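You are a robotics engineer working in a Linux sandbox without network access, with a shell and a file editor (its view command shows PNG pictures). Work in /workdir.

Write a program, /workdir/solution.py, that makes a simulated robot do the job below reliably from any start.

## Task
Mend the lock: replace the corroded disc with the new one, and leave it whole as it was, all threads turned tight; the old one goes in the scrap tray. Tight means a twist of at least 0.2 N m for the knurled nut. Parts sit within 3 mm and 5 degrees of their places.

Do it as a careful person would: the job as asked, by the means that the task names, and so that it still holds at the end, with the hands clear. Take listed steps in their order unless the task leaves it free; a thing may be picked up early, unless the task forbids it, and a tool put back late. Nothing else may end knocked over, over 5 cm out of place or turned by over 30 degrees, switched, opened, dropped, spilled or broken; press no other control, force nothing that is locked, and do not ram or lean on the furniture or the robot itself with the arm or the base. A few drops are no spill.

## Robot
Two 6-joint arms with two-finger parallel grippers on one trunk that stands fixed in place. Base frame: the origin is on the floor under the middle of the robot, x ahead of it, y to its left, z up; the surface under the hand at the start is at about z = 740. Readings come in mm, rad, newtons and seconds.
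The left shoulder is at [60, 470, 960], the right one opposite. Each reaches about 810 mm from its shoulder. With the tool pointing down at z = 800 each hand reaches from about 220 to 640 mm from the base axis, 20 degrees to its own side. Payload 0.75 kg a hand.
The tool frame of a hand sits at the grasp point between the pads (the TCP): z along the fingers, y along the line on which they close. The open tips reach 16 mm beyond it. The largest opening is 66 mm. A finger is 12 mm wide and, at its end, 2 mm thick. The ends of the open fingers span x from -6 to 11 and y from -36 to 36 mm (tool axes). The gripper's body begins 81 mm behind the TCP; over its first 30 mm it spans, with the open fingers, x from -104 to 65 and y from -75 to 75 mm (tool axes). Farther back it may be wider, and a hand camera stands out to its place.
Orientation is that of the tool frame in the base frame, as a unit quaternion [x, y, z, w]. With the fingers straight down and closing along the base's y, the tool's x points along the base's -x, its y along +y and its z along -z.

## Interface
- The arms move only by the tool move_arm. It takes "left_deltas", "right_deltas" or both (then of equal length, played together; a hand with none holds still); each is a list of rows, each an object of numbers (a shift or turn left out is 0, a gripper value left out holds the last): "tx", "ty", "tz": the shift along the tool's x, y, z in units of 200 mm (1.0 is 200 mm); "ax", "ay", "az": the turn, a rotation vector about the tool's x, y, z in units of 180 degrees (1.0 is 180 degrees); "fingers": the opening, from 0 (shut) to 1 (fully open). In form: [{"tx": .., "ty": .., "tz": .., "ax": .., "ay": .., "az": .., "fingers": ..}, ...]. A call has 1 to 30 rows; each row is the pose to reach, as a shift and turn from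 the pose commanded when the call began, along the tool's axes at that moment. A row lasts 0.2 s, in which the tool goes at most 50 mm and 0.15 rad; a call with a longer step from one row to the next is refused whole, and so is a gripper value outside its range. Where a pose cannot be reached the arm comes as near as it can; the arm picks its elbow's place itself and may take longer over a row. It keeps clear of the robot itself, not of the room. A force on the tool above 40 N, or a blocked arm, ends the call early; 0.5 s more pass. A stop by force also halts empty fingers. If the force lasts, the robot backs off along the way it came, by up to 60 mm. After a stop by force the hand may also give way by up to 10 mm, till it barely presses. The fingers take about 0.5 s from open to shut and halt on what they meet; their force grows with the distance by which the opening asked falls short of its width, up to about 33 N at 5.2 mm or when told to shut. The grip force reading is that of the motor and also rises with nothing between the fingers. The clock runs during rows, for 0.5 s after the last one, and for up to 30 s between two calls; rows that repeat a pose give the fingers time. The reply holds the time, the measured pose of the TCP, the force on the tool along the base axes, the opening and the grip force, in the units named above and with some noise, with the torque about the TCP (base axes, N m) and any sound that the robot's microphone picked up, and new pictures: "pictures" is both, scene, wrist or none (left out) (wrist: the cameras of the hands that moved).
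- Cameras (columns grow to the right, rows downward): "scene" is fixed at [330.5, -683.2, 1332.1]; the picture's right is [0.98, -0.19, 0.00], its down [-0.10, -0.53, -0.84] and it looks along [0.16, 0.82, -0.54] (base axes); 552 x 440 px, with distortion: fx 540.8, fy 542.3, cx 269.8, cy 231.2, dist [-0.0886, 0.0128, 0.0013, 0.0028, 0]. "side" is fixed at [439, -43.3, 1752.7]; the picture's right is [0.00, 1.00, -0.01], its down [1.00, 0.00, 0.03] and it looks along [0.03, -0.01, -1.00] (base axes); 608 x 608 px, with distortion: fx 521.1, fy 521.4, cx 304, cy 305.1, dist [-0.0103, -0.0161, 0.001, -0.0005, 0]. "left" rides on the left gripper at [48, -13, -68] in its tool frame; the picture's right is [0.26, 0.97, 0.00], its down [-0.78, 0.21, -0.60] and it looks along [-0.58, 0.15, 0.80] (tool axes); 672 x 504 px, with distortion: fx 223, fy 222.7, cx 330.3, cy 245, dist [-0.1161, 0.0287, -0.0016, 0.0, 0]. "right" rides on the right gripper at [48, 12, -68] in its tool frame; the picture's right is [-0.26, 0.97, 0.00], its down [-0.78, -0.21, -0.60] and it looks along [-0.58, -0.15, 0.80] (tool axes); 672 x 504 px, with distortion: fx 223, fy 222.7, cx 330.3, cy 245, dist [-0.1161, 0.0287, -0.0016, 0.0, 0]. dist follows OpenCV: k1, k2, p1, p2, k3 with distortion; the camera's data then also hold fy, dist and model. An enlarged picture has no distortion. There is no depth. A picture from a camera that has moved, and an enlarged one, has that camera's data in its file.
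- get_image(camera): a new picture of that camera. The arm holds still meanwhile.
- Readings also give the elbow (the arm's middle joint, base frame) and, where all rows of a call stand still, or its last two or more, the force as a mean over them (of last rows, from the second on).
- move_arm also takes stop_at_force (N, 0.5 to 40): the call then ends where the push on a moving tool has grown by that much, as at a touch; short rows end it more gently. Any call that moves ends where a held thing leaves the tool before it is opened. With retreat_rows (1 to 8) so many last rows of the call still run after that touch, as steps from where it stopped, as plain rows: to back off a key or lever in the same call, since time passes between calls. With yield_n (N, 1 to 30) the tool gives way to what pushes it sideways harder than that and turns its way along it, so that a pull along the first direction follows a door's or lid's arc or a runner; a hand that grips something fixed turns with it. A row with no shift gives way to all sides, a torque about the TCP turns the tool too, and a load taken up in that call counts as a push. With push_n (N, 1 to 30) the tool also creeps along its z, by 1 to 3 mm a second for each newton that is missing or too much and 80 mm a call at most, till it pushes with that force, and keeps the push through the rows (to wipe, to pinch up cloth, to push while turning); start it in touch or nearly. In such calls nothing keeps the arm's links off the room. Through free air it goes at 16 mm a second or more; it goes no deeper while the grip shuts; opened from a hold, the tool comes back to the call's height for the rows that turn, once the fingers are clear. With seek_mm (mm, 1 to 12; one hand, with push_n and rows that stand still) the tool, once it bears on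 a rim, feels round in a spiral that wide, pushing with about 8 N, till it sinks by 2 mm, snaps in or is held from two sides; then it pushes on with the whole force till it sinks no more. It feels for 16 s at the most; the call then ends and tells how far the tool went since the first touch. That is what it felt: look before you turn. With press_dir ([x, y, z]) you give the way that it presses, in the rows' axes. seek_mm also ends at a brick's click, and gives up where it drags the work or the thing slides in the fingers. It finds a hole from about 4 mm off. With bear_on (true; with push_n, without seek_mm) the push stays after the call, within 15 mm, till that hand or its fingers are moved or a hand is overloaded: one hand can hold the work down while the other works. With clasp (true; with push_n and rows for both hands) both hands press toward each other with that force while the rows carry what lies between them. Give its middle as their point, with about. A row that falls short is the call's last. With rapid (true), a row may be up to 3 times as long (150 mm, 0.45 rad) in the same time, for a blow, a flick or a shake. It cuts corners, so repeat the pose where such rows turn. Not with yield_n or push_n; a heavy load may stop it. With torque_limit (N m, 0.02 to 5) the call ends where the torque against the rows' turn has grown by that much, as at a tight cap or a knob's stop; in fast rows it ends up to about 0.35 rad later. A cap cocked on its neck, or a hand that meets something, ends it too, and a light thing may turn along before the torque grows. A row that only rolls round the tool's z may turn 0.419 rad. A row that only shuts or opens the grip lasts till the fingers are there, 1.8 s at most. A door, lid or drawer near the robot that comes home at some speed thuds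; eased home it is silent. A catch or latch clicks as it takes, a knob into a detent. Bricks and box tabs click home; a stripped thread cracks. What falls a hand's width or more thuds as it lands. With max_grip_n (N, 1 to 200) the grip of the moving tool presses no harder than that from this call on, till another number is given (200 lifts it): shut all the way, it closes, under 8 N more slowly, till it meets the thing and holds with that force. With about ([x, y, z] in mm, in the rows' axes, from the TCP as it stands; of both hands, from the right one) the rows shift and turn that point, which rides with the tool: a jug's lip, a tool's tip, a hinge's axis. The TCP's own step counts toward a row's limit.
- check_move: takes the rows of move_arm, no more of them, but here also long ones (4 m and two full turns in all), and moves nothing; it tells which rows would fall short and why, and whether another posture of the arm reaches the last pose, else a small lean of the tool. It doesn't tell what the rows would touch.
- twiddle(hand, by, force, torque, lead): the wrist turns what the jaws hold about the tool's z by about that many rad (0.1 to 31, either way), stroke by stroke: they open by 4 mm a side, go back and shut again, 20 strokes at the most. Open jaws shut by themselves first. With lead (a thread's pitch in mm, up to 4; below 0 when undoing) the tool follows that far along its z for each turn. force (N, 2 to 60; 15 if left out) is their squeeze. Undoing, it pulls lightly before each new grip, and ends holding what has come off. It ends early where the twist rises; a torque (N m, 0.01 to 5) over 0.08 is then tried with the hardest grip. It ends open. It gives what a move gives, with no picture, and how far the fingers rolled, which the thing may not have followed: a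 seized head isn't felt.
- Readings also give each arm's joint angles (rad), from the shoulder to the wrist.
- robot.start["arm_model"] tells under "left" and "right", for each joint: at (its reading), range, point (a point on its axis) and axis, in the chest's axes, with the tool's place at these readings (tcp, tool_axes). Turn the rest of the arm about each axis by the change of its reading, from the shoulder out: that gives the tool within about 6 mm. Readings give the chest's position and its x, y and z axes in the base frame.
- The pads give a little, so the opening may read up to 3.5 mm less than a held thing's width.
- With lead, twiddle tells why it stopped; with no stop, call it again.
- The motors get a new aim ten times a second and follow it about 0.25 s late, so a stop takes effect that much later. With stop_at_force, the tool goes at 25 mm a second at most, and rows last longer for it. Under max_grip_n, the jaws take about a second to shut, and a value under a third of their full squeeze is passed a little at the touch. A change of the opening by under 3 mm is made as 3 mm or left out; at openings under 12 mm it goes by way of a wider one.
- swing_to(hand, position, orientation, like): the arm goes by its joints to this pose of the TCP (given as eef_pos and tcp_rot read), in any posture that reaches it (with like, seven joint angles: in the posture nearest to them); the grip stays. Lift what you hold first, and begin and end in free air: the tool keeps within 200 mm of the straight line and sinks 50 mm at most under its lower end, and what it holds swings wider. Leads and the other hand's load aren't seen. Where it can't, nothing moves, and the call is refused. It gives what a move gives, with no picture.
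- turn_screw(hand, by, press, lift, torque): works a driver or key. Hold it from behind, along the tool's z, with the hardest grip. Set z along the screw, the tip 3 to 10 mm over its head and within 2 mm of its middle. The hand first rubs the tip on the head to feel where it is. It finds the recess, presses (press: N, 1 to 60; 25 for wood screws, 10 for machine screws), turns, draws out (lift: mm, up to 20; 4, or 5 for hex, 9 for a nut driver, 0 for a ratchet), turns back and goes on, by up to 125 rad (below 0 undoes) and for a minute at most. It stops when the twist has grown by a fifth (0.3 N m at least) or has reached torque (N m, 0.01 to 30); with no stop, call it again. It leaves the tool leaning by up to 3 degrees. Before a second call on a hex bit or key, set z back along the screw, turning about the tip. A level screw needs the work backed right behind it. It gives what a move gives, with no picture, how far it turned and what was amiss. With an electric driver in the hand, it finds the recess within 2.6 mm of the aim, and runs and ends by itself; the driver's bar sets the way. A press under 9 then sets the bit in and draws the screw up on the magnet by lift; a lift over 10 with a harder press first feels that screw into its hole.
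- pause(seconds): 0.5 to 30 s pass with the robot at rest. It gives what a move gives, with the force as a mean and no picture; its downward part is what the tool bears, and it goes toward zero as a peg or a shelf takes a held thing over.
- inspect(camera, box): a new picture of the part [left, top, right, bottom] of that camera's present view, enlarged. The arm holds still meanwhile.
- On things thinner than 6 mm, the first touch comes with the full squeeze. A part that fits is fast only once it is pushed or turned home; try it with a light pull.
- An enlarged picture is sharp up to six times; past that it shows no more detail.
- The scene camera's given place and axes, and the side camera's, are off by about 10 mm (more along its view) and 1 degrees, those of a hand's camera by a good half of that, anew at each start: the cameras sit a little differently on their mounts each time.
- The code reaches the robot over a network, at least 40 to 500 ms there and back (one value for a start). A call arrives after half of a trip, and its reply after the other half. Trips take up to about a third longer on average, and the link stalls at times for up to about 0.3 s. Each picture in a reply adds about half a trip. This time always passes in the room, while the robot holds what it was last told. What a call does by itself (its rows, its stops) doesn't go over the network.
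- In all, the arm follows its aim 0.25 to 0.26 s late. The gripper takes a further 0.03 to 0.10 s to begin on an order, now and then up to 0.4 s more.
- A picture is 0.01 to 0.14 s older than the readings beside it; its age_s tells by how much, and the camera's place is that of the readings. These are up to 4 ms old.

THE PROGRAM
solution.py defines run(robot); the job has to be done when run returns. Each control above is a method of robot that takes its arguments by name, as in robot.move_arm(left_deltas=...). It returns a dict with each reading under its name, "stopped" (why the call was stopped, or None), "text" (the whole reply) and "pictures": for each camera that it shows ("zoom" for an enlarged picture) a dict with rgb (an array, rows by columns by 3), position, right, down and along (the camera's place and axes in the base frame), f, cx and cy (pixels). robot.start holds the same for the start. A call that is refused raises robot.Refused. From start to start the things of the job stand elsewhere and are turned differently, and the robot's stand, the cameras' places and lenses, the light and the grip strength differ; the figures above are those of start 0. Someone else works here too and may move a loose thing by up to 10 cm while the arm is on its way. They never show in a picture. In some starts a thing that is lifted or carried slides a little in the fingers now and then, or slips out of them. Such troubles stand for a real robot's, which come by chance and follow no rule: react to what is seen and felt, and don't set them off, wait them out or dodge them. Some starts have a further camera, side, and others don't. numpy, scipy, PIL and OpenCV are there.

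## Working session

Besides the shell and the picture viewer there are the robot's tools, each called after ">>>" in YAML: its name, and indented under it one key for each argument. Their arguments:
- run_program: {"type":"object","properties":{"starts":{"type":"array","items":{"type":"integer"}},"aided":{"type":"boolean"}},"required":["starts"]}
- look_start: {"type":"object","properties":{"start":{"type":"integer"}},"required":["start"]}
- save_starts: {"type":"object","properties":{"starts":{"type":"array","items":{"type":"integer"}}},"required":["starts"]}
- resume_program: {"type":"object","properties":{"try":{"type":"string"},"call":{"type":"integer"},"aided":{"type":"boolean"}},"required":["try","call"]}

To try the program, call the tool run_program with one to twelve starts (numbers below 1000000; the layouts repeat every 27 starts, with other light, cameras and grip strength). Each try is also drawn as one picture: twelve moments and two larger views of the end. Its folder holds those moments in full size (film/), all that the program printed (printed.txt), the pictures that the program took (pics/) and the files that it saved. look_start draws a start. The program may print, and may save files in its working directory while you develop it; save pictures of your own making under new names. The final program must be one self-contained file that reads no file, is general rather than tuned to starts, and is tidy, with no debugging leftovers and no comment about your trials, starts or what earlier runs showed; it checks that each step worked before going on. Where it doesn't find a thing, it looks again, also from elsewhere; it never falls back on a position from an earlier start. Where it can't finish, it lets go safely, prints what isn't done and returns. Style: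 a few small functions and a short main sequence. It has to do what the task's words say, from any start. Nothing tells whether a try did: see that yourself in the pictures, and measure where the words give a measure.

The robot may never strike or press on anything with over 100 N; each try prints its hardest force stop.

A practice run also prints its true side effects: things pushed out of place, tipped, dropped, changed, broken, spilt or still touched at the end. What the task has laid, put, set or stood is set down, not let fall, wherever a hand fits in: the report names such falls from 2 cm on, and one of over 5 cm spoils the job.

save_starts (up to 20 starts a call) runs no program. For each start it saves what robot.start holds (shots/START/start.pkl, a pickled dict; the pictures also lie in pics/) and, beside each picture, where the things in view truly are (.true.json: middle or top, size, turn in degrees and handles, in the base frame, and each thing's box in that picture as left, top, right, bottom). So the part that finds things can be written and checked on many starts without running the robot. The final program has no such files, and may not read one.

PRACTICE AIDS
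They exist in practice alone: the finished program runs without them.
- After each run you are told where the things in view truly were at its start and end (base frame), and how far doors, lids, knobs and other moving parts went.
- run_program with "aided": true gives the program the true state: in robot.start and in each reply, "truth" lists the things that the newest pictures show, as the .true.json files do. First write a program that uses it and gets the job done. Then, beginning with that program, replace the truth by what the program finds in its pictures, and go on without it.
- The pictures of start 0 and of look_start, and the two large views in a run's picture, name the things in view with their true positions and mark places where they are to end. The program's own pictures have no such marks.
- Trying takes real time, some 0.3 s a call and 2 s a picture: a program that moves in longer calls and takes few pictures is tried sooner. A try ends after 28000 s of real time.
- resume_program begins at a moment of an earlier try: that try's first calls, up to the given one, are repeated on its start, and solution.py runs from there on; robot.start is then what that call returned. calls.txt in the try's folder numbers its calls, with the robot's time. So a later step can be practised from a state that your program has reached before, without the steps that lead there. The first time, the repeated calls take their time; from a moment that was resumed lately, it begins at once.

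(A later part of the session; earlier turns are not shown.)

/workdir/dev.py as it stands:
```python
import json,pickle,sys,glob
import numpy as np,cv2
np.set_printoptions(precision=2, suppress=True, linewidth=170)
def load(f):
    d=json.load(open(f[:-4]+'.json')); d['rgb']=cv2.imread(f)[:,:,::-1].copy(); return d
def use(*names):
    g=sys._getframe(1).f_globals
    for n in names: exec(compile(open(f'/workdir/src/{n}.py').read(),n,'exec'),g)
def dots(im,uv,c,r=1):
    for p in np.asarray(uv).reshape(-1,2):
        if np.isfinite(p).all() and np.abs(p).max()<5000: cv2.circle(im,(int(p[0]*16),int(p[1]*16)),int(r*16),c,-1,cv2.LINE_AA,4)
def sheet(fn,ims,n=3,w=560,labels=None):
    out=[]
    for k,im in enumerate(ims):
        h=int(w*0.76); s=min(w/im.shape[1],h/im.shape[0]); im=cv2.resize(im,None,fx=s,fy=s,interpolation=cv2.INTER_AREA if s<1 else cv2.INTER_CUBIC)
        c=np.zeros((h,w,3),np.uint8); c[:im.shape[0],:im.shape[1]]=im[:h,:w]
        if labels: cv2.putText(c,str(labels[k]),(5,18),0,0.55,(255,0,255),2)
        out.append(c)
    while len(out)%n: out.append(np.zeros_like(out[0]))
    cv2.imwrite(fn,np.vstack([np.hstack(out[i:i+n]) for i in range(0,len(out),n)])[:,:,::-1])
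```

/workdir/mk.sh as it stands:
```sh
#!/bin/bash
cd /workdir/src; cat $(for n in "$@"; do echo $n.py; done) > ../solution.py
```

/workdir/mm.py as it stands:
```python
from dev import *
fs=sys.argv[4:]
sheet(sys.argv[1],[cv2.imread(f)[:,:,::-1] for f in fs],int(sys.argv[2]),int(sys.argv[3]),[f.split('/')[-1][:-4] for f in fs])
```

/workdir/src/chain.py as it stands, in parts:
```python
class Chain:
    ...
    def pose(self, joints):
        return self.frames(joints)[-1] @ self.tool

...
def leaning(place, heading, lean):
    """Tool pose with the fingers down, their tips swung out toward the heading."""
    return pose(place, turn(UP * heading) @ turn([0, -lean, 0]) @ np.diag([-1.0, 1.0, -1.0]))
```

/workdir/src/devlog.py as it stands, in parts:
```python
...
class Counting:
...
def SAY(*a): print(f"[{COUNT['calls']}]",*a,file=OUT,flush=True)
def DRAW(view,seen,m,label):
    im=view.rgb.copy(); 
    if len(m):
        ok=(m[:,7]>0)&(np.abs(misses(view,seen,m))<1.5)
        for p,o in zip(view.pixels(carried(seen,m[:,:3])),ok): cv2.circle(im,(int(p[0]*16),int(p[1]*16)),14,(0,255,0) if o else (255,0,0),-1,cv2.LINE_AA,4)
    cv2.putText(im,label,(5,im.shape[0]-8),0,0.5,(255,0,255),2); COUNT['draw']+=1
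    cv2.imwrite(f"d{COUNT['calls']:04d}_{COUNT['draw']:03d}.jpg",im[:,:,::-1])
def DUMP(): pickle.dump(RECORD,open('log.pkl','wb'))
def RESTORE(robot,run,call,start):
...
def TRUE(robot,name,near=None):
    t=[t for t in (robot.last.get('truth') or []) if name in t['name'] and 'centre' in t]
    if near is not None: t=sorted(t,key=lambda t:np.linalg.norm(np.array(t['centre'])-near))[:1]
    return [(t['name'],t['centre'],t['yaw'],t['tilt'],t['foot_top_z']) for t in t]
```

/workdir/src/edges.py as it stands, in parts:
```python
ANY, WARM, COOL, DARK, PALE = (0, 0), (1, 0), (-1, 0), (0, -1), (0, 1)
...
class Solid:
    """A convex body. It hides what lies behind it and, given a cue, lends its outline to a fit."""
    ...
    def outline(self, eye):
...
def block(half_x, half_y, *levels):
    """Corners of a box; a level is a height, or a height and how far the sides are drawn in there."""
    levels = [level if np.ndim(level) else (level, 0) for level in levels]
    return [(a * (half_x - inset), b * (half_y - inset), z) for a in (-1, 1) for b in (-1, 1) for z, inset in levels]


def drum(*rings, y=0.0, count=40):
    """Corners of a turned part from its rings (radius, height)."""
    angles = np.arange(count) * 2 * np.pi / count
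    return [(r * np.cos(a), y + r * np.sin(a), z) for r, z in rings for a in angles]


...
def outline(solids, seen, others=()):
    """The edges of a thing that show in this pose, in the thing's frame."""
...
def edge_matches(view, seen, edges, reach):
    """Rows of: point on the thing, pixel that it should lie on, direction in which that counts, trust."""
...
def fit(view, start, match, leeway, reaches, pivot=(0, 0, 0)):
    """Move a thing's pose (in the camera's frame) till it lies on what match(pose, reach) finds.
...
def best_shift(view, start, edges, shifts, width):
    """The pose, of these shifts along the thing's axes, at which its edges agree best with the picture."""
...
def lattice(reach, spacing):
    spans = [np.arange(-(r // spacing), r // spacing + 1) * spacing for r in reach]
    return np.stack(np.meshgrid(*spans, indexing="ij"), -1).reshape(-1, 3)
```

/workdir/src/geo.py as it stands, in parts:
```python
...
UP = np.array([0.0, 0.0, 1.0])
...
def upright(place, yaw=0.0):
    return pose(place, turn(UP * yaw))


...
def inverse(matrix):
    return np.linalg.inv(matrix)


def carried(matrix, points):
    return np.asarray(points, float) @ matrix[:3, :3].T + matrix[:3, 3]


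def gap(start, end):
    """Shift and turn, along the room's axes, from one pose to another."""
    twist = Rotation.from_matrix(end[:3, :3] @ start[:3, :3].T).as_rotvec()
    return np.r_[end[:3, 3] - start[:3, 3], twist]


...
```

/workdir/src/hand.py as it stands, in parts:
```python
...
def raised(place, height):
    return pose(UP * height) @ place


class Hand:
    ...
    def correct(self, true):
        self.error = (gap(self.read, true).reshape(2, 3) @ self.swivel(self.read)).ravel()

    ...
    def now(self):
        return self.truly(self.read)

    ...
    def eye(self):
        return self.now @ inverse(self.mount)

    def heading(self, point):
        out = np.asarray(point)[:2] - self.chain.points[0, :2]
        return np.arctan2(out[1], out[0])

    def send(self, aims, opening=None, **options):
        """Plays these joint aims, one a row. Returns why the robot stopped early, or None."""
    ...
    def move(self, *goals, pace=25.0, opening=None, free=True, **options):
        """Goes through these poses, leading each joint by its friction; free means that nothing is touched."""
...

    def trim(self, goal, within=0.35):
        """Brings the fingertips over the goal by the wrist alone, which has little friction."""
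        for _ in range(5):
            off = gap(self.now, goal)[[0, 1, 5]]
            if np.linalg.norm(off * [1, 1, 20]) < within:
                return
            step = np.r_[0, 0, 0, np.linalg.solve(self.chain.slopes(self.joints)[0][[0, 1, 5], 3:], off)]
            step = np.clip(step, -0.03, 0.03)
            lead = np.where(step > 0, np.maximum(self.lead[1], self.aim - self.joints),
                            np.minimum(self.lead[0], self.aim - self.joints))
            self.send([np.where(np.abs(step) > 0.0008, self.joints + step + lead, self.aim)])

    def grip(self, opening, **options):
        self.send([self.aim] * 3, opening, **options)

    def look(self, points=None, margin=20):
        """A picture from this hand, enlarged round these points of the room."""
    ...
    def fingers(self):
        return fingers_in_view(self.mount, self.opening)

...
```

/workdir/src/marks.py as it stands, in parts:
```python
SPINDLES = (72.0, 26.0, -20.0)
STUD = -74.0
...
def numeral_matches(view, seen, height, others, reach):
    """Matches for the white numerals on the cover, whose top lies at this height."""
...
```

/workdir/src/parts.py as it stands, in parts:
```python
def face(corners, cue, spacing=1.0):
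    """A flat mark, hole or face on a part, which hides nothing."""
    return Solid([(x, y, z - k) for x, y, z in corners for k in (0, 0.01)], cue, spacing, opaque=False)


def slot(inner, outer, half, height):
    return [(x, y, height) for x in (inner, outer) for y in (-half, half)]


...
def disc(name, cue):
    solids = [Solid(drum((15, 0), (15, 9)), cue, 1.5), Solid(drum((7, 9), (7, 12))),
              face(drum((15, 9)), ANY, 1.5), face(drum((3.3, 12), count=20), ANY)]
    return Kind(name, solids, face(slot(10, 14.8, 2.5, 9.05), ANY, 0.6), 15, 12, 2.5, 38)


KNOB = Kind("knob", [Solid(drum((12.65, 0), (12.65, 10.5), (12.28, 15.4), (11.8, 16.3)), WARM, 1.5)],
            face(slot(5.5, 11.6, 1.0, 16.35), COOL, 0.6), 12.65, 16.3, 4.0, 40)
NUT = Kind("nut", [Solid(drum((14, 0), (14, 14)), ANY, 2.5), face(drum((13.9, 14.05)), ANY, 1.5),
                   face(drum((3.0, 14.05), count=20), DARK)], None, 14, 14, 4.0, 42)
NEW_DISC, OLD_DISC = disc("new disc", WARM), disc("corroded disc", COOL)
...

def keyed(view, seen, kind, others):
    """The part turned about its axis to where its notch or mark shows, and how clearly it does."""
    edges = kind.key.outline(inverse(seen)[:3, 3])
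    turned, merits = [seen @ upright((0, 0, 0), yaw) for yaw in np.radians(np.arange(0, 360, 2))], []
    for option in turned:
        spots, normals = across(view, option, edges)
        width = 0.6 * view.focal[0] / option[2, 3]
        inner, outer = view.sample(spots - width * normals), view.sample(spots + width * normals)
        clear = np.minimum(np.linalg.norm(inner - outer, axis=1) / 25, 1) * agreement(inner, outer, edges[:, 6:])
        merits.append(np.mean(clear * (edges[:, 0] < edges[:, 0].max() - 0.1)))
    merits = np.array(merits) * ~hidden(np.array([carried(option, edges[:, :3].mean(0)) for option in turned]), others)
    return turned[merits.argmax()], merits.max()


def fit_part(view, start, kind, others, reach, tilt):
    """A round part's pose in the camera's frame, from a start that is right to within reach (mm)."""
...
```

View /workdir/v/a.png

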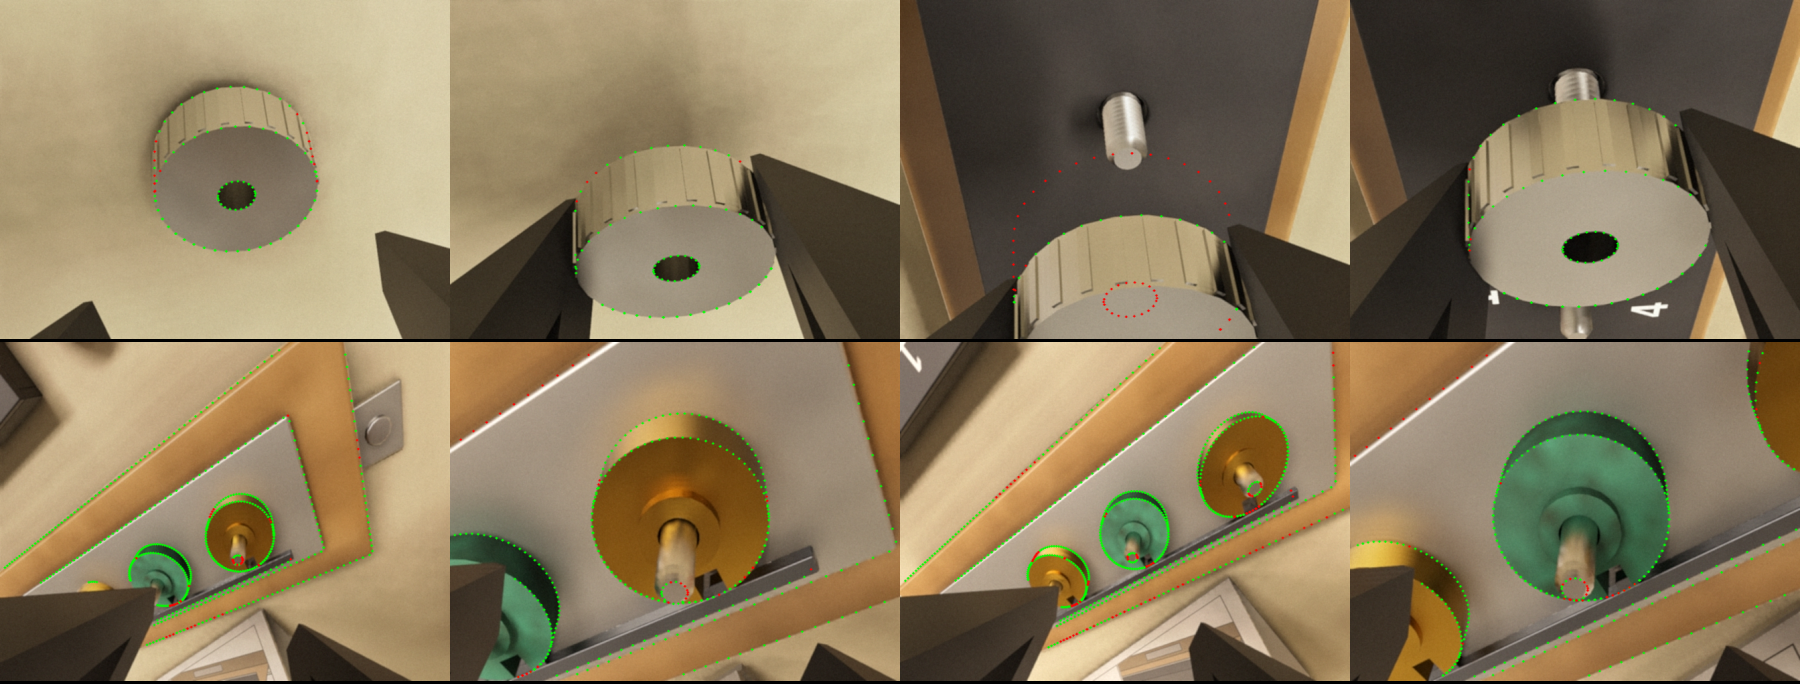

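```bash
cd /workdir; python3 - <<'E'
import re
s=open('src/parts.py').read()
s=s.replace("face(drum((15, 9)), ANY, 1.5), face(drum((3.3, 12), count=20), ANY)]","face(drum((15, 9.02)), ANY, 1.5), face(drum((3.5, 12.02), count=20), ANY)]")
s=s.replace("slot(10, 14.8, 2.5, 9.05)","slot(9.5, 14.8, 2.5, 9.05)").replace("slot(5.5, 11.6, 1.0, 16.35)","slot(4.2, 11.6, 0.96, 16.35)")
s=s.replace("[Solid(drum((14, 0), (14, 14)), ANY, 2.5), face(drum((13.9, 14.05)), ANY, 1.5),\n                   face(drum((3.0, 14.05), count=20), DARK)], None, 14, 14, 4.0, 42)","[Solid(drum((14, 4), (14, 14)), ANY, 2.5), face(drum((13.9, 14.05)), ANY, 1.5),\n                   face(drum((3.25, 14.05), count=20), DARK)], None, 14, 14, 5.0, 42)")
s=s.replace("def keyed(","""GOOD_DISC = disc("disc", WARM)
WOOD = Solid(block(41.4, 124.6, 0, 27.9, (28.8, 0.9)), WARM, 3)
PLATE = Solid(block(26.7, 104, 29, 32.3), COOL, 3)
FENCE = Solid([(x, y, z) for x in (19.2, 23) for y in (-60.5, 88.4) for z in (32, 35.1)], DARK, 3)
PIN_TOP = 60.0
PIN = [Solid(drum((3, 33), (3, 58.5), (2, PIN_TOP), count=16)), face(drum((2, PIN_TOP + 0.1), count=16), ANY, 0.7)]


def shifted(solids, offset):
    return [Solid(solid.corners + offset, solid.cue, solid.spacing, solid.opaque) for solid in solids]


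def keyed(""")
open('src/parts.py','w').write(s)
s=open('src/hand.py').read()
s=s[:s.index('    def trim(')]+s[s.index('    def grip('):]
open('src/hand.py','w').write(s)
E
cat > src/e10.py <<'E'
def run(robot):
    robot=Counting(robot)
    try: main(robot)
    finally: DUMP()
lock=pose([467,22.5,740])
def open_lock(discs):
    S=[WOOD,PLATE,FENCE]
    for y,k in zip(SPINDLES,discs): S+=shifted(PIN,(0,y,0))+(shifted(k.solids[:3],(0,y,33)) if k else [])
    return S
def sight(h,S,y,coarse=False,held=None,numerals=False):
    v=h.look(carried(lock,[(a,y+b,z) for a in(-45,45) for b in(-60,60) for z in (30,68)]).tolist()+carried(h.now,[(a,b,-8) for a in (-18,18) for b in (-18,18)]).tolist(),0); F=h.fingers()+([(held.solids,h.mount@h.load)] if held else []); T=inverse(h.eye)@lock
    if coarse: T,m=best_shift(v,T,outline(S,T,F),lattice([12,12,9],1.5),4)
    def match(T,r): return np.vstack([edge_matches(v,T,outline(S,T,F),r)]+([numeral_matches(v,T,50,[(S[2:],T)]+F,5)] if numerals else []))
    T,sh=fit(v,T,match,[10]*3+[.06]*3 if coarse else [3]*3+[.015]*3,[14,10,6,4,3] if coarse else [10,6,4,3],(0,y,60))
    old=h.now; h.correct(lock@inverse(T)@h.mount); d=gap(old,h.now); SAY('sight',round(sh,2),d[:3],np.degrees(d[3:]),'at',carried(inverse(lock),h.now[:3,3]))
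    DRAW(v,T,match(T,3),f'{sh:.2f}')
def inhand(h,kind,reach=4):
    v=h.look(carried(h.now@h.load,[(a,b,z) for a in (-15,15) for b in (-15,15) for z in (0,15)]),10)
    T,sh,cl=fit_part(v,h.mount@h.load,kind,h.fingers(),reach,0.04); new=inverse(h.mount)@T; d=gap(h.now@h.load,h.now@new); h.load=new
    P=inverse(lock)@h.now@new; SAY('inhand',round(sh,2),round(cl,2),d[:3],np.degrees(d[3:]),'part',P[:3,3],np.degrees(gap(np.eye(4),P)[3:]),TRUE(h.robot,kind.name,(h.now@new)[:3,3]))
    DRAW(v,T,edge_matches(v,T,outline(kind.solids,T,h.fingers()),3),f'{sh:.2f}')
def where(h,seat): d=gap(seat,h.now@h.load); return np.r_[d[:3],np.degrees(d[3:])]
E
cat > src/e11.py <<'E'
def main(robot):
    L,R=RESTORE(robot,'012_start0',280,0); h=L
    S=open_lock([GOOD_DISC,OLD_DISC,GOOD_DISC]); seat=lock@pose((0,26,33)); grasp=leaning((0,0,2.5),np.radians(-28),0.2); G=seat@grasp
    h.move(raised(G,50),opening=38); sight(h,S,26,True); h.move(raised(G,25)); sight(h,S,26); VERBOSE[0]=True
    h.move(G,pace=8); sight(h,S,26); h.grip(0); h.load=inverse(h.now)@seat; h.load[1,3]=0; inhand(h,OLD_DISC)
    h.move(raised(h.now,50),pace=6,free=False); S=open_lock([GOOD_DISC,None,GOOD_DISC])
    for off,mode in (((0,0),'plain'),((1.5,0),'plain'),((0,-2.5),'plain'),((2.5,0),'seek'),((-2,2),'seek'),((0,0),'plain')):
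        SAY('-----',off,mode); inhand(h,OLD_DISC); sight(h,S,26,held=OLD_DISC)
        G=pose((*off,0))@seat@inverse(h.load)
        h.move(raised(G,31),pace=8); SAY('above',where(h,seat)); sight(h,S,26,held=OLD_DISC); SAY('above',where(h,seat))
        if mode=='plain':
            h.move(raised(G,20),pace=3,free=False); SAY('down',where(h,seat),TRUE(robot,'corroded'))
            if where(h,seat)[2]<23: h.move(raised(G,-2),pace=5,free=False); SAY('home',where(h,seat),TRUE(robot,'corroded'))
        else:
            down=(h.now[:3,:3].T@-UP).tolist()
            h.send([h.aim]*3,push_n=8,seek_mm=4,press_dir=down); SAY(robot.last['text'][:420]); SAY('seek',where(h,seat),TRUE(robot,'corroded')); h.aim=h.joints.copy()
            h.send([h.aim]*3); SAY('still',where(h,seat))
        a=raised(h.now@h.load,0); a[2,3]=seat[2,3]+50; h.move(a@inverse(h.load),pace=8,free=False); SAY('up',where(h,seat),'asked',gap(seat,a)[:3])
E
./mk.sh geo edges marks parts chain hand devlog e10 e11; python3 -c "import solution"; rm -f dev.txt
```

```text
(no output)
```

>>> resume_program:
  try: "012_start0"
  call: 280
  aided: true

```text
start 0: the program ran to its end; ended at 699 s after 50 calls; force stops 0; side effects: lk worn is still touched; picture: runs/015_start0/film.png
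truly, at the start (base frame, mm): disc middle [322.0, 194.0, 746.0], turned -169.0 degrees; lock cover middle [467.0, 22.0, 781.0], turned -90.0 degrees; knurled nut middle [467.0, -52.0, 797.0], turned -90.0 degrees; lock knob middle [467.0, 95.0, 799.0], turned -90.0 degrees; lock knob middle [467.0, 49.0, 799.0], turned -90.0 degrees; lock knob middle [467.0, 3.0, 799.0], turned -90.0 degrees; scrap top [553.0, 272.0, 744.0], turned -88.0 degrees; scrap tray middle [553.0, 272.0, 751.0], turned -88.0 degrees; leaflet middle [678.0, -100.0, 873.0], turned -75.0 degrees
truly, at the end (base frame, mm): disc middle [467.0, 95.0, 779.0], turned -90.0 degrees; disc middle [322.0, 194.0, 746.0], turned -169.0 degrees; disc middle [467.0, 3.0, 779.0], turned -90.0 degrees; lock cover middle [361.0, -68.0, 749.0], turned -90.0 degrees; knurled nut middle [392.0, -237.0, 747.0], turned -34.0 degrees; lock knob middle [375.0, 188.0, 748.0], turned -91.0 degrees; lock knob middle [375.0, 127.0, 748.0], turned -93.0 degrees; lock knob middle [374.0, 68.0, 748.0], turned -93.0 degrees; corroded disc middle [468.0, 49.0, 833.0], turned -91.0 degrees; scrap top [553.0, 272.0, 744.0], turned -88.0 degrees; leaflet middle [678.0, -100.0, 873.0], turned -75.0 degrees; scrap tray middle [553.0, 272.0, 751.0], turned -88.0 degrees
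```

```bash
cd /workdir; cut -c1-330 runs/015_start0/dev.txt | sed 's/corroded disc/cd/g; s/  */ /g'
```

```text
[282] sight 0.96 [ 0.83 -0.43 0.93] [-0.01 0.31 -0.08] at [ 2.35 25.88 84.56]
[284] sight 0.86 [-0.08 -0.86 -0.63] [-0.03 0.33 -0.43] at [-0.71 24.86 61.03]
 [285] l t627.9 p [467.06 47.89 774.32] lead [ 0. 3. 18. -3. -14. 4.] F [ 1.8 -1.5 1.4] T [0.06 0.13 0.02] w 37.8 0.1 
[286] sight 0.76 [-0.74 0.19 0.07] [-0.49 0.19 -0.42] at [-0.69 25.58 34.4 ]
 [287] l t630.0 p [466.85 48.97 773.1 ] lead [ 2. 3. 12. -2. -7. 7.] F [ 1.3 -0.7 6.8] T [0.08 0.06 0.02] w 27.0 33.7 
[288] inhand 0.74 0.55 [-0.14 0.22 -0.11] [ 0.14 -0.24 -17.11] part [ 0.02 26.52 32.89] [ 0.14 -0.24 -17.11] [('cd', [467.0, 49.0, 779.0], -94.0, 0, [773.0, 785.0])]
 [289] l t633.8 p [466.61 47.71 824.5 ] lead [ -0. -42. 6. 3. -9. -6.] F [ 2.4 -1.4 -3.5] T [-0.07 -0.08 -0.03] w 27.0 33.1 
[289] ----- (0, 0) plain
[290] inhand 0.84 0.78 [ 0.07 -0.02 -0.1 ] [-0.08 -0.05 12.9 ] part [-0.15 25.24 84.19] [ 0.17 -0.18 -3.98] [('cd', [468.0, 48.0, 830.0], -94.0, 1, [824.0, 836.0])]
[291] sight 0.92 [ 1.42 -0.18 0.83] [0.87 0.2 0.75] at [ 1.03 25.03 85.33]
 [292] l t636.7 p [466.22 48.59 804.44] lead [ -1. 7. 12. 0. -11. 3.] F [ 1. -1.3 1.3] T [0.07 0.12 0. ] w 27.0 33.1 
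[292] above [-0.54 0.13 31.13 -0.07 0.1 0.18]
[293] sight 0.81 [-0.64 0.01 -2.08] [ 0.12 0.29 -0.15] at [-1.42 26.1 62.36]
[293] above [-1.19 0.15 29.05 0.05 0.39 0.03]
 [294] l t639.1 p [466.38 48.95 790.96] lead [ 1. 6. 5. -7. -3. 6.] F [ 3. -4. 1.4] T [-0.01 0.06 -0.01] w 27.0 33.1 
[294] down [-0.39 0.49 17.65 -0.13 0.08 0.02] [('cd', [467.0, 49.0, 798.0], -91.0, 1, [791.0, 804.0])]
 [295] l t641.3 p [466.72 49.21 772.15] lead [ 4. 10. 9. -2. -11. 5.] F [-0.7 1.8 5.3] T [0.16 0.12 0.01] w 27.0 33.0 
[295] home [-0.05 0.76 -1.16 0.07 -0.08 -0.07] [('cd', [467.0, 49.0, 779.0], -91.0, 1, [773.0, 785.0])]
 [296] l t644.1 p [464.97 48.59 822.35] lead [ -1. -40. -7. 4. -0. -4.] F [-0.7 0.2 -4. ] T [-0.05 -0.07 -0.03] w 27.0 33.1 
[296] up [-1.79 0.13 49.04 0.31 -0.03 -0.04] asked [-0.05 0.76 50. ]
[296] ----- (1.5, 0) plain
[297] inhand 0.77 0.75 [-0.01 0.01 0.05] [-0.07 -0.06 -0.19] part [-1.8 26.15 82.09] [ 0.25 -0.1 -0.23] [('cd', [466.0, 49.0, 830.0], -90.0, 1, [824.0, 836.0])]
[298] sight 0.82 [ 1.69 -0.47 2.52] [0.03 0.69 0.29] at [-0.34 25.62 84.87]
 [299] l t647.0 p [467.72 48.89 804.26] lead [ -3. 7. 12. -2. -13. 4.] F [ 1.1 -1. 2. ] T [0.07 0.09 0.01] w 27.0 32.9 
[299] above [ 0.95 0.45 31. 0.16 0.03 -0.08]
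[300] sight 0.78 [-0.88 -0.28 -1.5 ] [ 0.11 0.51 -0.23] at [-0.16 26.11 62.76]
[300] above [ 0.07 0.17 29.5 0.27 0.54 -0.31]
 [301] l t649.5 p [468.03 48.64 791.86] lead [ -1. 3. 15. -5. -15. 1.] F [ 1.3 -3.1 1.1] T [0.07 0.1 0.01] w 27.0 32.8 
[301] down [ 1.26 0.2 18.6 0.03 0.25 0.26] [('cd', [467.0, 49.0, 798.0], -90.0, 2, [791.0, 804.0])]
 [302] l t651.7 p [467.66 48.54 773.16] lead [ 1. 11. 12. -4. -18. 1.] F [-0.5 0.7 6.9] T [0.17 0.16 0.05] w 27.0 32.8 
[302] home [ 0.89 0.1 -0.1 0.02 0.12 0.02] [('cd', [467.0, 49.0, 779.0], -91.0, 2, [773.0, 785.0])]
 [303] l t654.4 p [467.33 48.5 822.46] lead [ -1. -42. -2. 4. -3. -6.] F [-1.9 0.7 -3.5] T [-0.09 -0.11 0.01] w 27.0 33.2 
[303] up [ 0.56 0.06 49.2 0.25 0.19 0.29] asked [ 0.89 0.1 50. ]
[303] ----- (0, -2.5) plain
[304] inhand 0.77 0.75 [-0.01 -0. 0.01] [ 0.01 0.07 -0.04] part [ 0.54 26.06 82.21] [0.26 0.26 0.25] [('cd', [467.0, 50.0, 829.0], -90.0, 2, [823.0, 835.0])]
[305] sight 0.82 [0.68 0.1 1.58] [-0.15 -0.53 0.09] at [ 1.01 26.1 84.04]
 [306] l t657.3 p [466.74 44.85 804.14] lead [ 1. 5. 15. 3. -11. -6.] F [ 1.2 -1.1 1.6] T [0.13 0.08 0.04] w 27.0 32.7 
[306] above [-0.05 -3.59 30.9 -0.08 -0.11 0.2 ]
[307] sight 0.78 [-1.63 0.02 -1.71] [ 0.02 -0.03 -0.27] at [-1.89 22.37 62.43]
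[307] above [-1.68 -3.57 29.18 -0.06 -0.15 -0.06]
 [308] l t659.8 p [465.33 44.21 799.63] lead [ -6. 20. 5. 1. -14. -1.] F [-6.2 4.5 8. ] T [0.18 0.12 0.02] w 27.0 33.0 
[308] down [-1.45 -4.24 26.38 -0.29 -0.22 -0.33] [('cd', [465.0, 45.0, 806.0], -91.0, 2, [800.0, 812.0])]
 [309] l t661.6 p [464.69 44.76 823.33] lead [ -1. -42. 3. -3. -13. -4.] F [ 0.1 0. -4.1] T [-0.05 -0.08 0.02] w 27.0 32.7 
[309] up [-2.1 -3.68 50.09 -0.07 0.32 -0.08] asked [-1.45 -4.24 50. ]
[309] ----- (2.5, 0) seek
[310] inhand 0.81 0.75 [ 0. 0. -0.01] [ 0.05 0.01 -0.01] part [-2.1 22.32 83.08] [-0.01 0.33 -0.09] [('cd', [465.0, 46.0, 830.0], -90.0, 1, [823.0, 836.0])]
[311] sight 0.77 [1.75 0.09 1.45] [-0.05 0.33 0.29] at [-0.56 22.35 84.78]
 [312] l t664.5 p [469.36 46.98 803.57] lead [ -5. 1. 21. -1. -14. -5.] F [ 1.4 -1.3 1. ] T [0.09 0.08 0.04] w 27.0 33.2 
[312] above [ 2.58 -1.46 30.32 0.03 -0.06 -0.02]
[313] sight 0.82 [-1.54 0.19 -0.79] [-0.05 -1.2 -0.3 ] at [ 0.82 24.67 62.78]
[313] above [ 1.04 -1.27 29.53 -0.02 -1.27 -0.32]
 [314] l t671.6 p [467.66 48.21 773.37] lead [0. 0. 0. 0. 0. 0.] F [ 0.7 -0.7 6. ] T [0.19 0.09 0.03] w 27.0 32.9 stopped in row 3 (left hand): it sank and bears again, or is held from two sides; the commanded pose is now the measured one
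[314] time: 671.6
left_eef_pos: [469.6, 54.8, 788.7]
left_tcp_rot: [0.191, 0.977, -0.039, 0.09]
left_force: [0.7, -0.7, 6.0]
left_mean force: [-2.33, 1.72, 7.16]
left_torque: [0.19, 0.09, 0.03]
left_grip_width: 27.0
left_grip_force: 32.9
left_joint angles: [0.806, 0.883, 0.0, 1.098, -0.047, 0.969, 0.442]
left_elbow: [247.1, 276.1, 1104.1]
right_eef_pos: [301.4, -300.4, 948.2]
right_tcp_rot: [-0.252, 0.968, -0.009, 0.015]
r
[314] seek [ 0.88 -0.23 0.13 0.09 -1.41 -0.53] [('cd', [467.0, 48.0, 779.0], -91.0, 2, [773.0, 785.0])]
 [315] l t673.0 p [467.66 48.21 773.47] lead [ 0. 0. 0. -0. -0. 0.] F [ 1.3 -2.6 3.3] T [0.18 0.12 0.04] w 27.0 32.9 
[315] still [ 0.88 -0.23 0.23 0.09 -1.41 -0.53]
 [316] l t675.8 p [467.64 47.3 826.87] lead [ -0. -29. -12. 0. 7. 0.] F [ 0.2 -1.4 -3.1] T [-0.04 -0.07 -0.01] w 27.0 33.0 
[316] up [ 0.86 -1.14 53.63 -0.3 -1.68 -0.81] asked [ 0.88 -0.23 50. ]
[316] ----- (-2, 2) seek
[317] inhand 0.78 0.75 [-0. 0. 0.] [-0.04 0.04 -0.12] part [ 0.86 24.86 86.63] [-0.34 -1.63 -0.93] [('cd', [468.0, 48.0, 833.0], -91.0, 2, [826.0, 839.0])]
[318] sight 0.87 [0.43 0.32 0.93] [-0.14 -0.28 0.2 ] at [ 1.07 25.12 87.8 ]
 [319] l t678.6 p [465.13 51.03 807.72] lead [-2. 21. -6. 1. 9. -1.] F [ 0.5 -0.1 1.6] T [0.09 0.07 0. ] w 27.0 32.9 
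[319] above [-1.66 2.59 34.48 -0.71 -0.55 0.04]
[320] sight 0.84 [-0.36 -0.41 -1.64] [ 0.26 0.91 -0.03] at [-2.23 28.12 66.08]
[320] above [-2.02 2.18 32.83 -0.45 0.36 0.01]
 [321] l t684.0 p [467.09 48.56 773.18] lead [0. 0. 0. 0. 0. 0.] F [ 1.4 -1. 5.9] T [0.26 0.06 0.01] w 27.0 33.1 stopped in row 3 (left hand): it sank and bears again, or is held from two sides; the commanded pose is now the measured one
[321] time: 684.0
left_eef_pos: [469.1, 55.5, 789.2]
left_tcp_rot: [0.186, 0.978, -0.047, 0.086]
left_force: [1.4, -1.0, 5.9]
left_mean force: [0.97, -1.42, 4.47]
left_torque: [0.26, 0.06, 0.01]
left_grip_width: 27.0
left_grip_force: 33.1
left_joint angles: [0.799, 0.878, 0.0, 1.107, -0.026, 0.963, 0.436]
left_elbow: [248.0, 277.0, 1106.0]
right_eef_pos: [301.1, -300.6, 948.0]
right_tcp_rot: [-0.252, 0.968, -0.009, 0.015]

[321] seek [ 0.3 0.12 -0.07 -0.67 -0.06 0. ] [('cd', [467.0, 49.0, 779.0], -91.0, 2, [773.0, 786.0])]
 [322] l t685.4 p [467.09 48.62 773.28] lead [ 1. 1. -2. -2. 2. -0.] F [ 0.8 -1.9 3.3] T [0.18 0.09 0.01] w 27.0 33.2 
[322] still [ 0.3 0.18 0.03 -0.79 -0.03 0.1 ]
 [323] l t688.2 p [466.96 48.01 826.08] lead [ 0. -29. -15. -0. 10. -6.] F [ 0.4 -0.8 -3.4] T [-0.08 -0.06 -0.02] w 27.0 33.0 
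[323] up [ 0.18 -0.44 52.83 -1.21 -0.29 0.18] asked [ 0.3 0.18 50. ]
[323] ----- (0, 0) plain
[324] inhand 0.8 0.74 [ 0.03 -0.04 -0.05] [-0.11 -0. -0.08] part [ 0.2 25.53 85.78] [-1.32 -0.29 0.09] [('cd', [468.0, 49.0, 834.0], -90.0, 2, [827.0, 840.0])]
[325] sight 0.85 [ 1.24 -0.06 2.69] [-0.06 -0.02 0.11] at [ 1.2 25.45 88.77]
 [326] l t691.1 p [467.9 48.5 807.07] lead [ 5. 17. -10. -7. -2. 6.] F [-4.9 5.5 0. ] T [0.08 0.09 0.01] w 27.0 33.2 
[326] above [ 1.14 0.02 33.76 -0.49 -0.05 0.18]
[327] sight 0.84 [-1.18 -0.14 -1.72] [ 0.1 -0.16 -0.01] at [-0.28 25.85 65.35]
[327] above [-0.04 -0.12 32.04 -0.4 -0.21 0.16]
 [328] l t693.8 p [467.26 47.34 795.75] lead [ 4. 14. -1. -6. -10. -5.] F [-1.9 3.1 2. ] T [0.1 0.19 0.02] w 27.0 33.3 
[328] down [ 0.5 -1.14 22.44 -0.11 -0.04 0.07] [('cd', [467.0, 48.0, 801.0], -91.0, 1, [795.0, 807.0])]
 [329] l t696.2 p [467.09 48.63 774.24] lead [ 1. 25. -1. -1. 6. 0.] F [ 1.5 -1.2 4.9] T [0.13 0.07 0.04] w 27.0 33.2 
[329] home [ 0.33 0.15 0.94 -0.17 -0.5 -0.39] [('cd', [467.0, 49.0, 779.0], -91.0, 1, [773.0, 785.0])]
 [330] l t698.9 p [467.37 47.71 827.14] lead [ 1. -30. -12. 0. 6. -6.] F [-0.8 -0.3 -3.7] T [-0.08 -0.11 0. ] w 27.0 33.4 
[330] up [ 0.61 -0.77 53.84 -0.59 -0.75 -0.32] asked [ 0.33 0.15 50. ]
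```

```bash
cd /workdir; cat >> src/e10.py <<'E'
def fit_cover(h,v,T,coarse,lee):
    S=COVER.solids; F=h.fingers()
    if coarse: T,m=best_shift(v,T,outline(S,T,F),lattice(coarse,1.5),4)
    def match(T,r): return np.vstack([edge_matches(v,T,outline(S,T,F),r),numeral_matches(v,T,18,F,5)])
    T,sh=fit(v,T,match,lee,[14,10,6,4,3],(0,0,10)); DRAW(v,T,match(T,3),f'{sh:.2f}'); return T,sh
def seek(h,push=8,mm=4):
    h.send([h.aim]*3,push_n=push,seek_mm=mm,press_dir=(h.now[:3,:3].T@-UP).tolist())
def locate(h,kind,P,reach=10):
    v=h.look(carried(P,[(a,b,z) for a in (-15-reach,15+reach) for b in (-15-reach,15+reach) for z in (0,15)]),0)
    T,sh,cl=fit_part(v,inverse(h.eye)@P,kind,h.fingers(),reach,0.03); Q=h.eye@T
    SAY('locate',round(sh,2),round(cl,2),Q[:3,3],np.degrees(gap(np.eye(4),Q)[3:]),TRUE(h.robot,kind.name,Q[:3,3])); DRAW(v,T,edge_matches(v,T,outline(kind.solids,T,h.fingers()),3),f'{sh:.2f}')
    return upright(Q[:3,3],np.arctan2(Q[1,0],Q[0,0]))
def about(point,angle): return pose(point)@upright((0,0,0),angle)@pose(-np.asarray(point))
E
cat > src/e12.py <<'E'
def main(robot):
    L,R=RESTORE(robot,'015_start0',329,0); h=L
    h.grip(38); h.move(raised(h.now,60),pace=10); h.move(leaning((300,330,900),0,0))
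    h=R; P=pose((361,-68,740)); grasp=leaning((0,0,4),np.pi/2,0.35)
    h.move(raised(P@grasp,110),opening=66)
    for z,c in ((60,(12,12,6)),(25,None)):
        h.move(raised(P@grasp,z)); v=h.look(carried(P,[(a,b,18) for a in (-35,35) for b in (-70,60)]),0); T,sh=fit_cover(h,v,inverse(h.eye)@P,c,[8]*3+[.04]*3); Q=h.eye@T
        SAY('cover',sh,Q[:3,3],np.degrees(gap(np.eye(4),Q)[3:]),TRUE(robot,'cover')); P=upright(Q[:3,3],np.arctan2(Q[1,0],Q[0,0]))
    VERBOSE[0]=True
    h.move(P@grasp,pace=8); h.grip(0); h.load=inverse(h.now)@P; seat=lock@pose((0,0,32)); S=open_lock([GOOD_DISC,OLD_DISC,GOOD_DISC])
    def inh():
        v=h.look(carried(h.now@h.load,[(a,b,18) for a in (-30,30) for b in (-45,50)]),0); T,sh=fit_cover(h,v,h.mount@h.load,None,[3]*3+[.04]*3); new=inverse(h.mount)@T; d=gap(h.now@h.load,h.now@new); h.load=new
        SAY('inhand',sh,d[:3],np.degrees(d[3:]),where(h,seat),TRUE(robot,'cover'))
    inh(); h.move(raised(h.now,85),pace=12,free=False); inh()
    for off in ((0,0,0),(2,-2,0),(0,1,1.2)):
        h.move(pose((-62,0,40))@seat@inverse(h.load)); sight(h,S,10,True,held=COVER); inh()
        G=seat@upright((off[0],off[1],0),np.radians(off[2]))@inverse(h.load)
        h.move(raised(G,40),pace=12); h.move(raised(G,17),pace=6); SAY('above',where(h,seat),TRUE(robot,'cover'))
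        seek(h); SAY('seek',where(h,seat),TRUE(robot,'cover')); inh()
        if off[2]==0: h.move(raised(h.now,45),pace=6,free=False)
    h.grip(66); h.move(raised(h.now,50),pace=8); SAY(TRUE(robot,'cover')); S=[WOOD,Solid(block(27,104,29,50),COOL,3)]; sight(h,S,0,numerals=True)
    P=pose((392,-237,740)); grasp=leaning((0,0,5),h.heading((467,-52)),0.2)
    h.move(raised(P@grasp,110),opening=42); h.move(raised(P@grasp,35)); P=locate(h,NUT,P); P=pose(P[:3,3]); h.move(P@grasp,pace=8); h.grip(0); h.load=inverse(h.now)@P; h.move(raised(h.now,100),pace=12); inhand(h,NUT)
    seat=lock@pose((0,STUD,50)); h.move(raised(seat@inverse(h.load),50)); h.move(raised(seat@inverse(h.load),32)); sight(h,S,-50,True,held=NUT,numerals=True); inhand(h,NUT)
    h.move(raised(seat@inverse(h.load),13),pace=6); SAY('above',where(h,seat)); seek(h); SAY('seek',where(h,seat),TRUE(robot,'nut')); inhand(h,NUT)
E
./mk.sh geo edges marks parts chain hand devlog e10 e12; python3 -c "import solution"; rm -f dev.txt
```

```text
(no output)
```

>>> resume_program:
  try: "015_start0"
  call: 329
  aided: true

```text
start 0: the program crashed; ended at 747 s after 23 calls; force stops 0; side effects: lk cover is still touched; picture: runs/016_start0/film.png
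truly, at the start (base frame, mm): disc middle [322.0, 194.0, 746.0], turned -169.0 degrees; lock cover middle [467.0, 22.0, 781.0], turned -90.0 degrees; knurled nut middle [467.0, -52.0, 797.0], turned -90.0 degrees; lock knob middle [467.0, 95.0, 799.0], turned -90.0 degrees; lock knob middle [467.0, 49.0, 799.0], turned -90.0 degrees; lock knob middle [467.0, 3.0, 799.0], turned -90.0 degrees; scrap top [553.0, 272.0, 744.0], turned -88.0 degrees; scrap tray middle [553.0, 272.0, 751.0], turned -88.0 degrees; leaflet middle [678.0, -100.0, 873.0], turned -75.0 degrees
truly, at the end (base frame, mm): disc middle [467.0, 95.0, 779.0], turned -90.0 degrees; disc middle [322.0, 194.0, 746.0], turned -169.0 degrees; disc middle [467.0, 3.0, 779.0], turned -90.0 degrees; lock cover middle [443.0, -9.0, 814.0], turned -87.0 degrees; knurled nut middle [392.0, -237.0, 747.0], turned -34.0 degrees; lock knob middle [375.0, 188.0, 748.0], turned -91.0 degrees; lock knob middle [375.0, 127.0, 748.0], turned -93.0 degrees; lock knob middle [374.0, 68.0, 748.0], turned -93.0 degrees; corroded disc middle [467.0, 49.0, 779.0], turned -91.0 degrees; scrap top [553.0, 272.0, 744.0], turned -88.0 degrees; leaflet middle [678.0, -100.0, 873.0], turned -75.0 degrees; scrap tray middle [553.0, 272.0, 751.0], turned -88.0 degrees
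Traceback (most recent call last):
  File "solution.py", line 638, in run
    try: main(robot)
         ~~~~^^^^^^^
  File "solution.py", line 686, in main
    h.move(pose((-62,0,40))@seat@inverse(h.load)); sight(h,S,10,True,held=COVER); inh()
                                                   ~~~~~^^^^^^^^^^^^^^^^^^^^^^^^
  File "solution.py", line 647, in sight
    if coarse: T,m=best_shift(v,T,outline(S,T,F),lattice([12,12,9],1.5),4)
                   ~~~~~~~~~~^^^^^^^^^^^^^^^^^^^^^^^^^^^^^^^^^^^^^^^^^^^^^
  File "solution.py", line 241, in best_shift
    merit = agreement(view.sample(spots - width * normals), view.sample(spots + width * normals), edges[:, 6:])
                      ~~~~~~~~~~~^^^^^^^^^^^^^^^^^^^^^^^^^
  File "solution.py", line 81, in sample
    grid = pixels.reshape(-1, pixels.shape[-2], 2).astype(np.float32)
           ~~~~~~~~~~~~~~^^^^^^^^^^^^^^^^^^^^^^^^^
ValueError: cannot reshape array of size 0 into shape (0,2)
```

```bash
cd /workdir; cat > dv.sh <<'E'
#!/bin/bash
cut -c1-${2:-260} runs/$1/dev.txt | sed 's/corroded disc/cd/g; s/lock cover/cv/g; s/knurled nut/nut/g; s/lock knob/kn/g; s/  */ /g; s/\.0\b//g; s/; the commanded pose is now the measured one/;M/; s/stopped in row/row/'
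E
chmod +x dv.sh; ./dv.sh 016_start0 330
```

```text
[335] cover 1 [358.85 -78.58 740.97] [-0.6 -0.05 0.51] [('cv', [361, -68, 749], -90, 0, [740, 758])]
[337] cover 0.9509803921568627 [359.11 -78.68 740.33] [-0.53 0.01 0.56] [('cv', [361, -68, 749], -90, 0, [740, 758])]
 [338] r t715.7 p [359.31 -78.29 744.11] lead [ -2. 9. -6. 7. -10. -12.] F [-2.4 -3.3 2. ] T [-0.09 0.11 0.04] w 65.9 0.1 
 [339] r t717.3 p [359.83 -76.67 744.63] lead [-2. 8. -4. -4. -8. 5.] F [-1.8 -2.4 0.8] T [-0.09 -0.02 -0.04] w 53.3 33.3 
[340] inhand 0.8253968253968254 [ 0.78 -0.03 0.26] [-0.26 -0.08 0.29] [-107.1 -101.21 -31.41 -0.26 -0.07 0.86] [('cv', [361, -67, 749], -90, 0, [740, 759])]
 [341] r t721 p [358.88 -78.92 826.02] lead [ -0. -28. -18. -8. 9. 8.] F [-1. -1.3 -3.6] T [ 0.11 -0.12 -0.04] w 53.3 32.3 
[342] inhand 0.4307692307692308 [-0. 0. 0.] [ 0.01 -0. -0.01] [-108.07 -103.47 50. -0.42 0.1 0.8 ] [('cv', [360, -70, 831], -90, 0, [822, 840])]
 [343] r t723.8 p [404.5 22. 811.02] lead [ 3. 6. -14. -1. 4. 8.] F [-5. -6.3 -0.4] T [ 0.09 -0.06 -0.03] w 53.3 33.3 
[344] sight 0.79 [-0.26 4.01 -2.01] [-0.37 -2.35 -1.32] at [-62.76 3.52 69.01]
[345] inhand 0.3384615384615385 [-0.03 0.01 0.01] [0.03 0. 0.08] [-62.65 1.43 33.01 -0.87 -2.26 -0.97] [('cv', [405, 31, 817], -90, 0, [807, 826])]
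 [346] r t727.6 p [466.17 25.04 813.64] lead [-3. -2. 0. 5. -4. -5.] F [-9.8 -9.1 -0.1] T [ 0.01 -0.13 -0.04] w 53.3 33 
 [347] r t729.6 p [468.89 24.62 791.24] lead [-1. -6. 14. 6. -7. -7.] F [2.7 2.9 1.5] T [-0.13 0.11 0.02] w 53.3 33.4 
[347] above [ 1.88 0.1 15.21 0.07 -0.13 -0.24] [('cv', [469, 29, 799], -89, 3, [787, 811])]
 [348] r t740.7 p [474.51 17.38 787.01] lead [ 18. 31. -80. -23. 66. 45.] F [ 9.5 9.9 10.3] T [-0.1 0.17 0.1 ] w 53.3 32.5 
[348] seek [ 7.55 -7.02 10.92 1.6 -0.77 -0.09] [('cv', [475, 22, 795], -89, 2, [785, 805])]
[349] inhand 0.4222222222222222 [-0.12 8.04 1.19] [-2.48 0.96 -0.11] [ 7.42 1.01 12.11 -0.89 0.19 -0.2 ] [('cv', [475, 22, 795], -89, 2, [785, 805])]
 [350] r t744.2 p [471.89 5.39 809.08] lead [ 15. -14. -112. -16. 62. 40.] F [-1.6 -0.6 -3.7] T [ 0.14 -0.08 -0.05] w 53.3 33.2 
 [351] r t746 p [442.46 -12.06 804.59] lead [ 75. -29. -32. 6. 59. 97.] F [30.1 10.3 -6.2] T [ 0.19 -0.27 0.91] w 53.6 33 
```

```bash
cd /workdir; python3 - <<'E'
import pickle
log=pickle.load(open('runs/016_start0/log.pkl','rb'))
for e in log:
    if e['call']==348: print(e['text'][-900:])
E
python3 mm.py v/a.png 3 600 runs/016_start0/d03{37,40,42,44,45,49}*.jpg
```

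```text
0.7
left_eef_pos: [299.6, 339.5, 921.2]
left_tcp_rot: [-0.016, 0.999, -0.032, -0.002]
left_force: [0.7, -0.8, -0.9]
left_mean force: [1.25, -0.7, -0.83]
left_torque: [0.03, 0.01, -0.01]
left_grip_width: 37.8
left_grip_force: 0.3
left_joint angles: [0.456, -0.18, 0.0, 2.255, 0.07, 1.042, 0.452]
left_elbow: [64.0, 468.0, 1265.9]
right_eef_pos: [475.7, 11.8, 802.6]
right_tcp_rot: [0.704, -0.685, -0.137, -0.131]
right_force: [9.5, 9.9, 10.3]
right_mean force: [1.18, 1.38, 8.47]
right_torque: [-0.1, 0.17, 0.1]
right_grip_width: 53.3
right_grip_force: 32.5
right_joint angles: [0.771, 1.065, 0.0, 0.728, 0.314, 1.107, -0.934]
right_elbow: [269.0, -267.1, 1053.0]
right joints allow a turn about the tool's z of: [3.84, -2.094]
the right tool went since the first touch: [3.9, -9.2, -0.6]
chest position: [-0.2, 0.0, 960.0]
chest axes: [[1.0, 0.0, 0.0001], [0.0, 1.0, -0.0001], [-0.0001, 0.0001, 1.0]]
```

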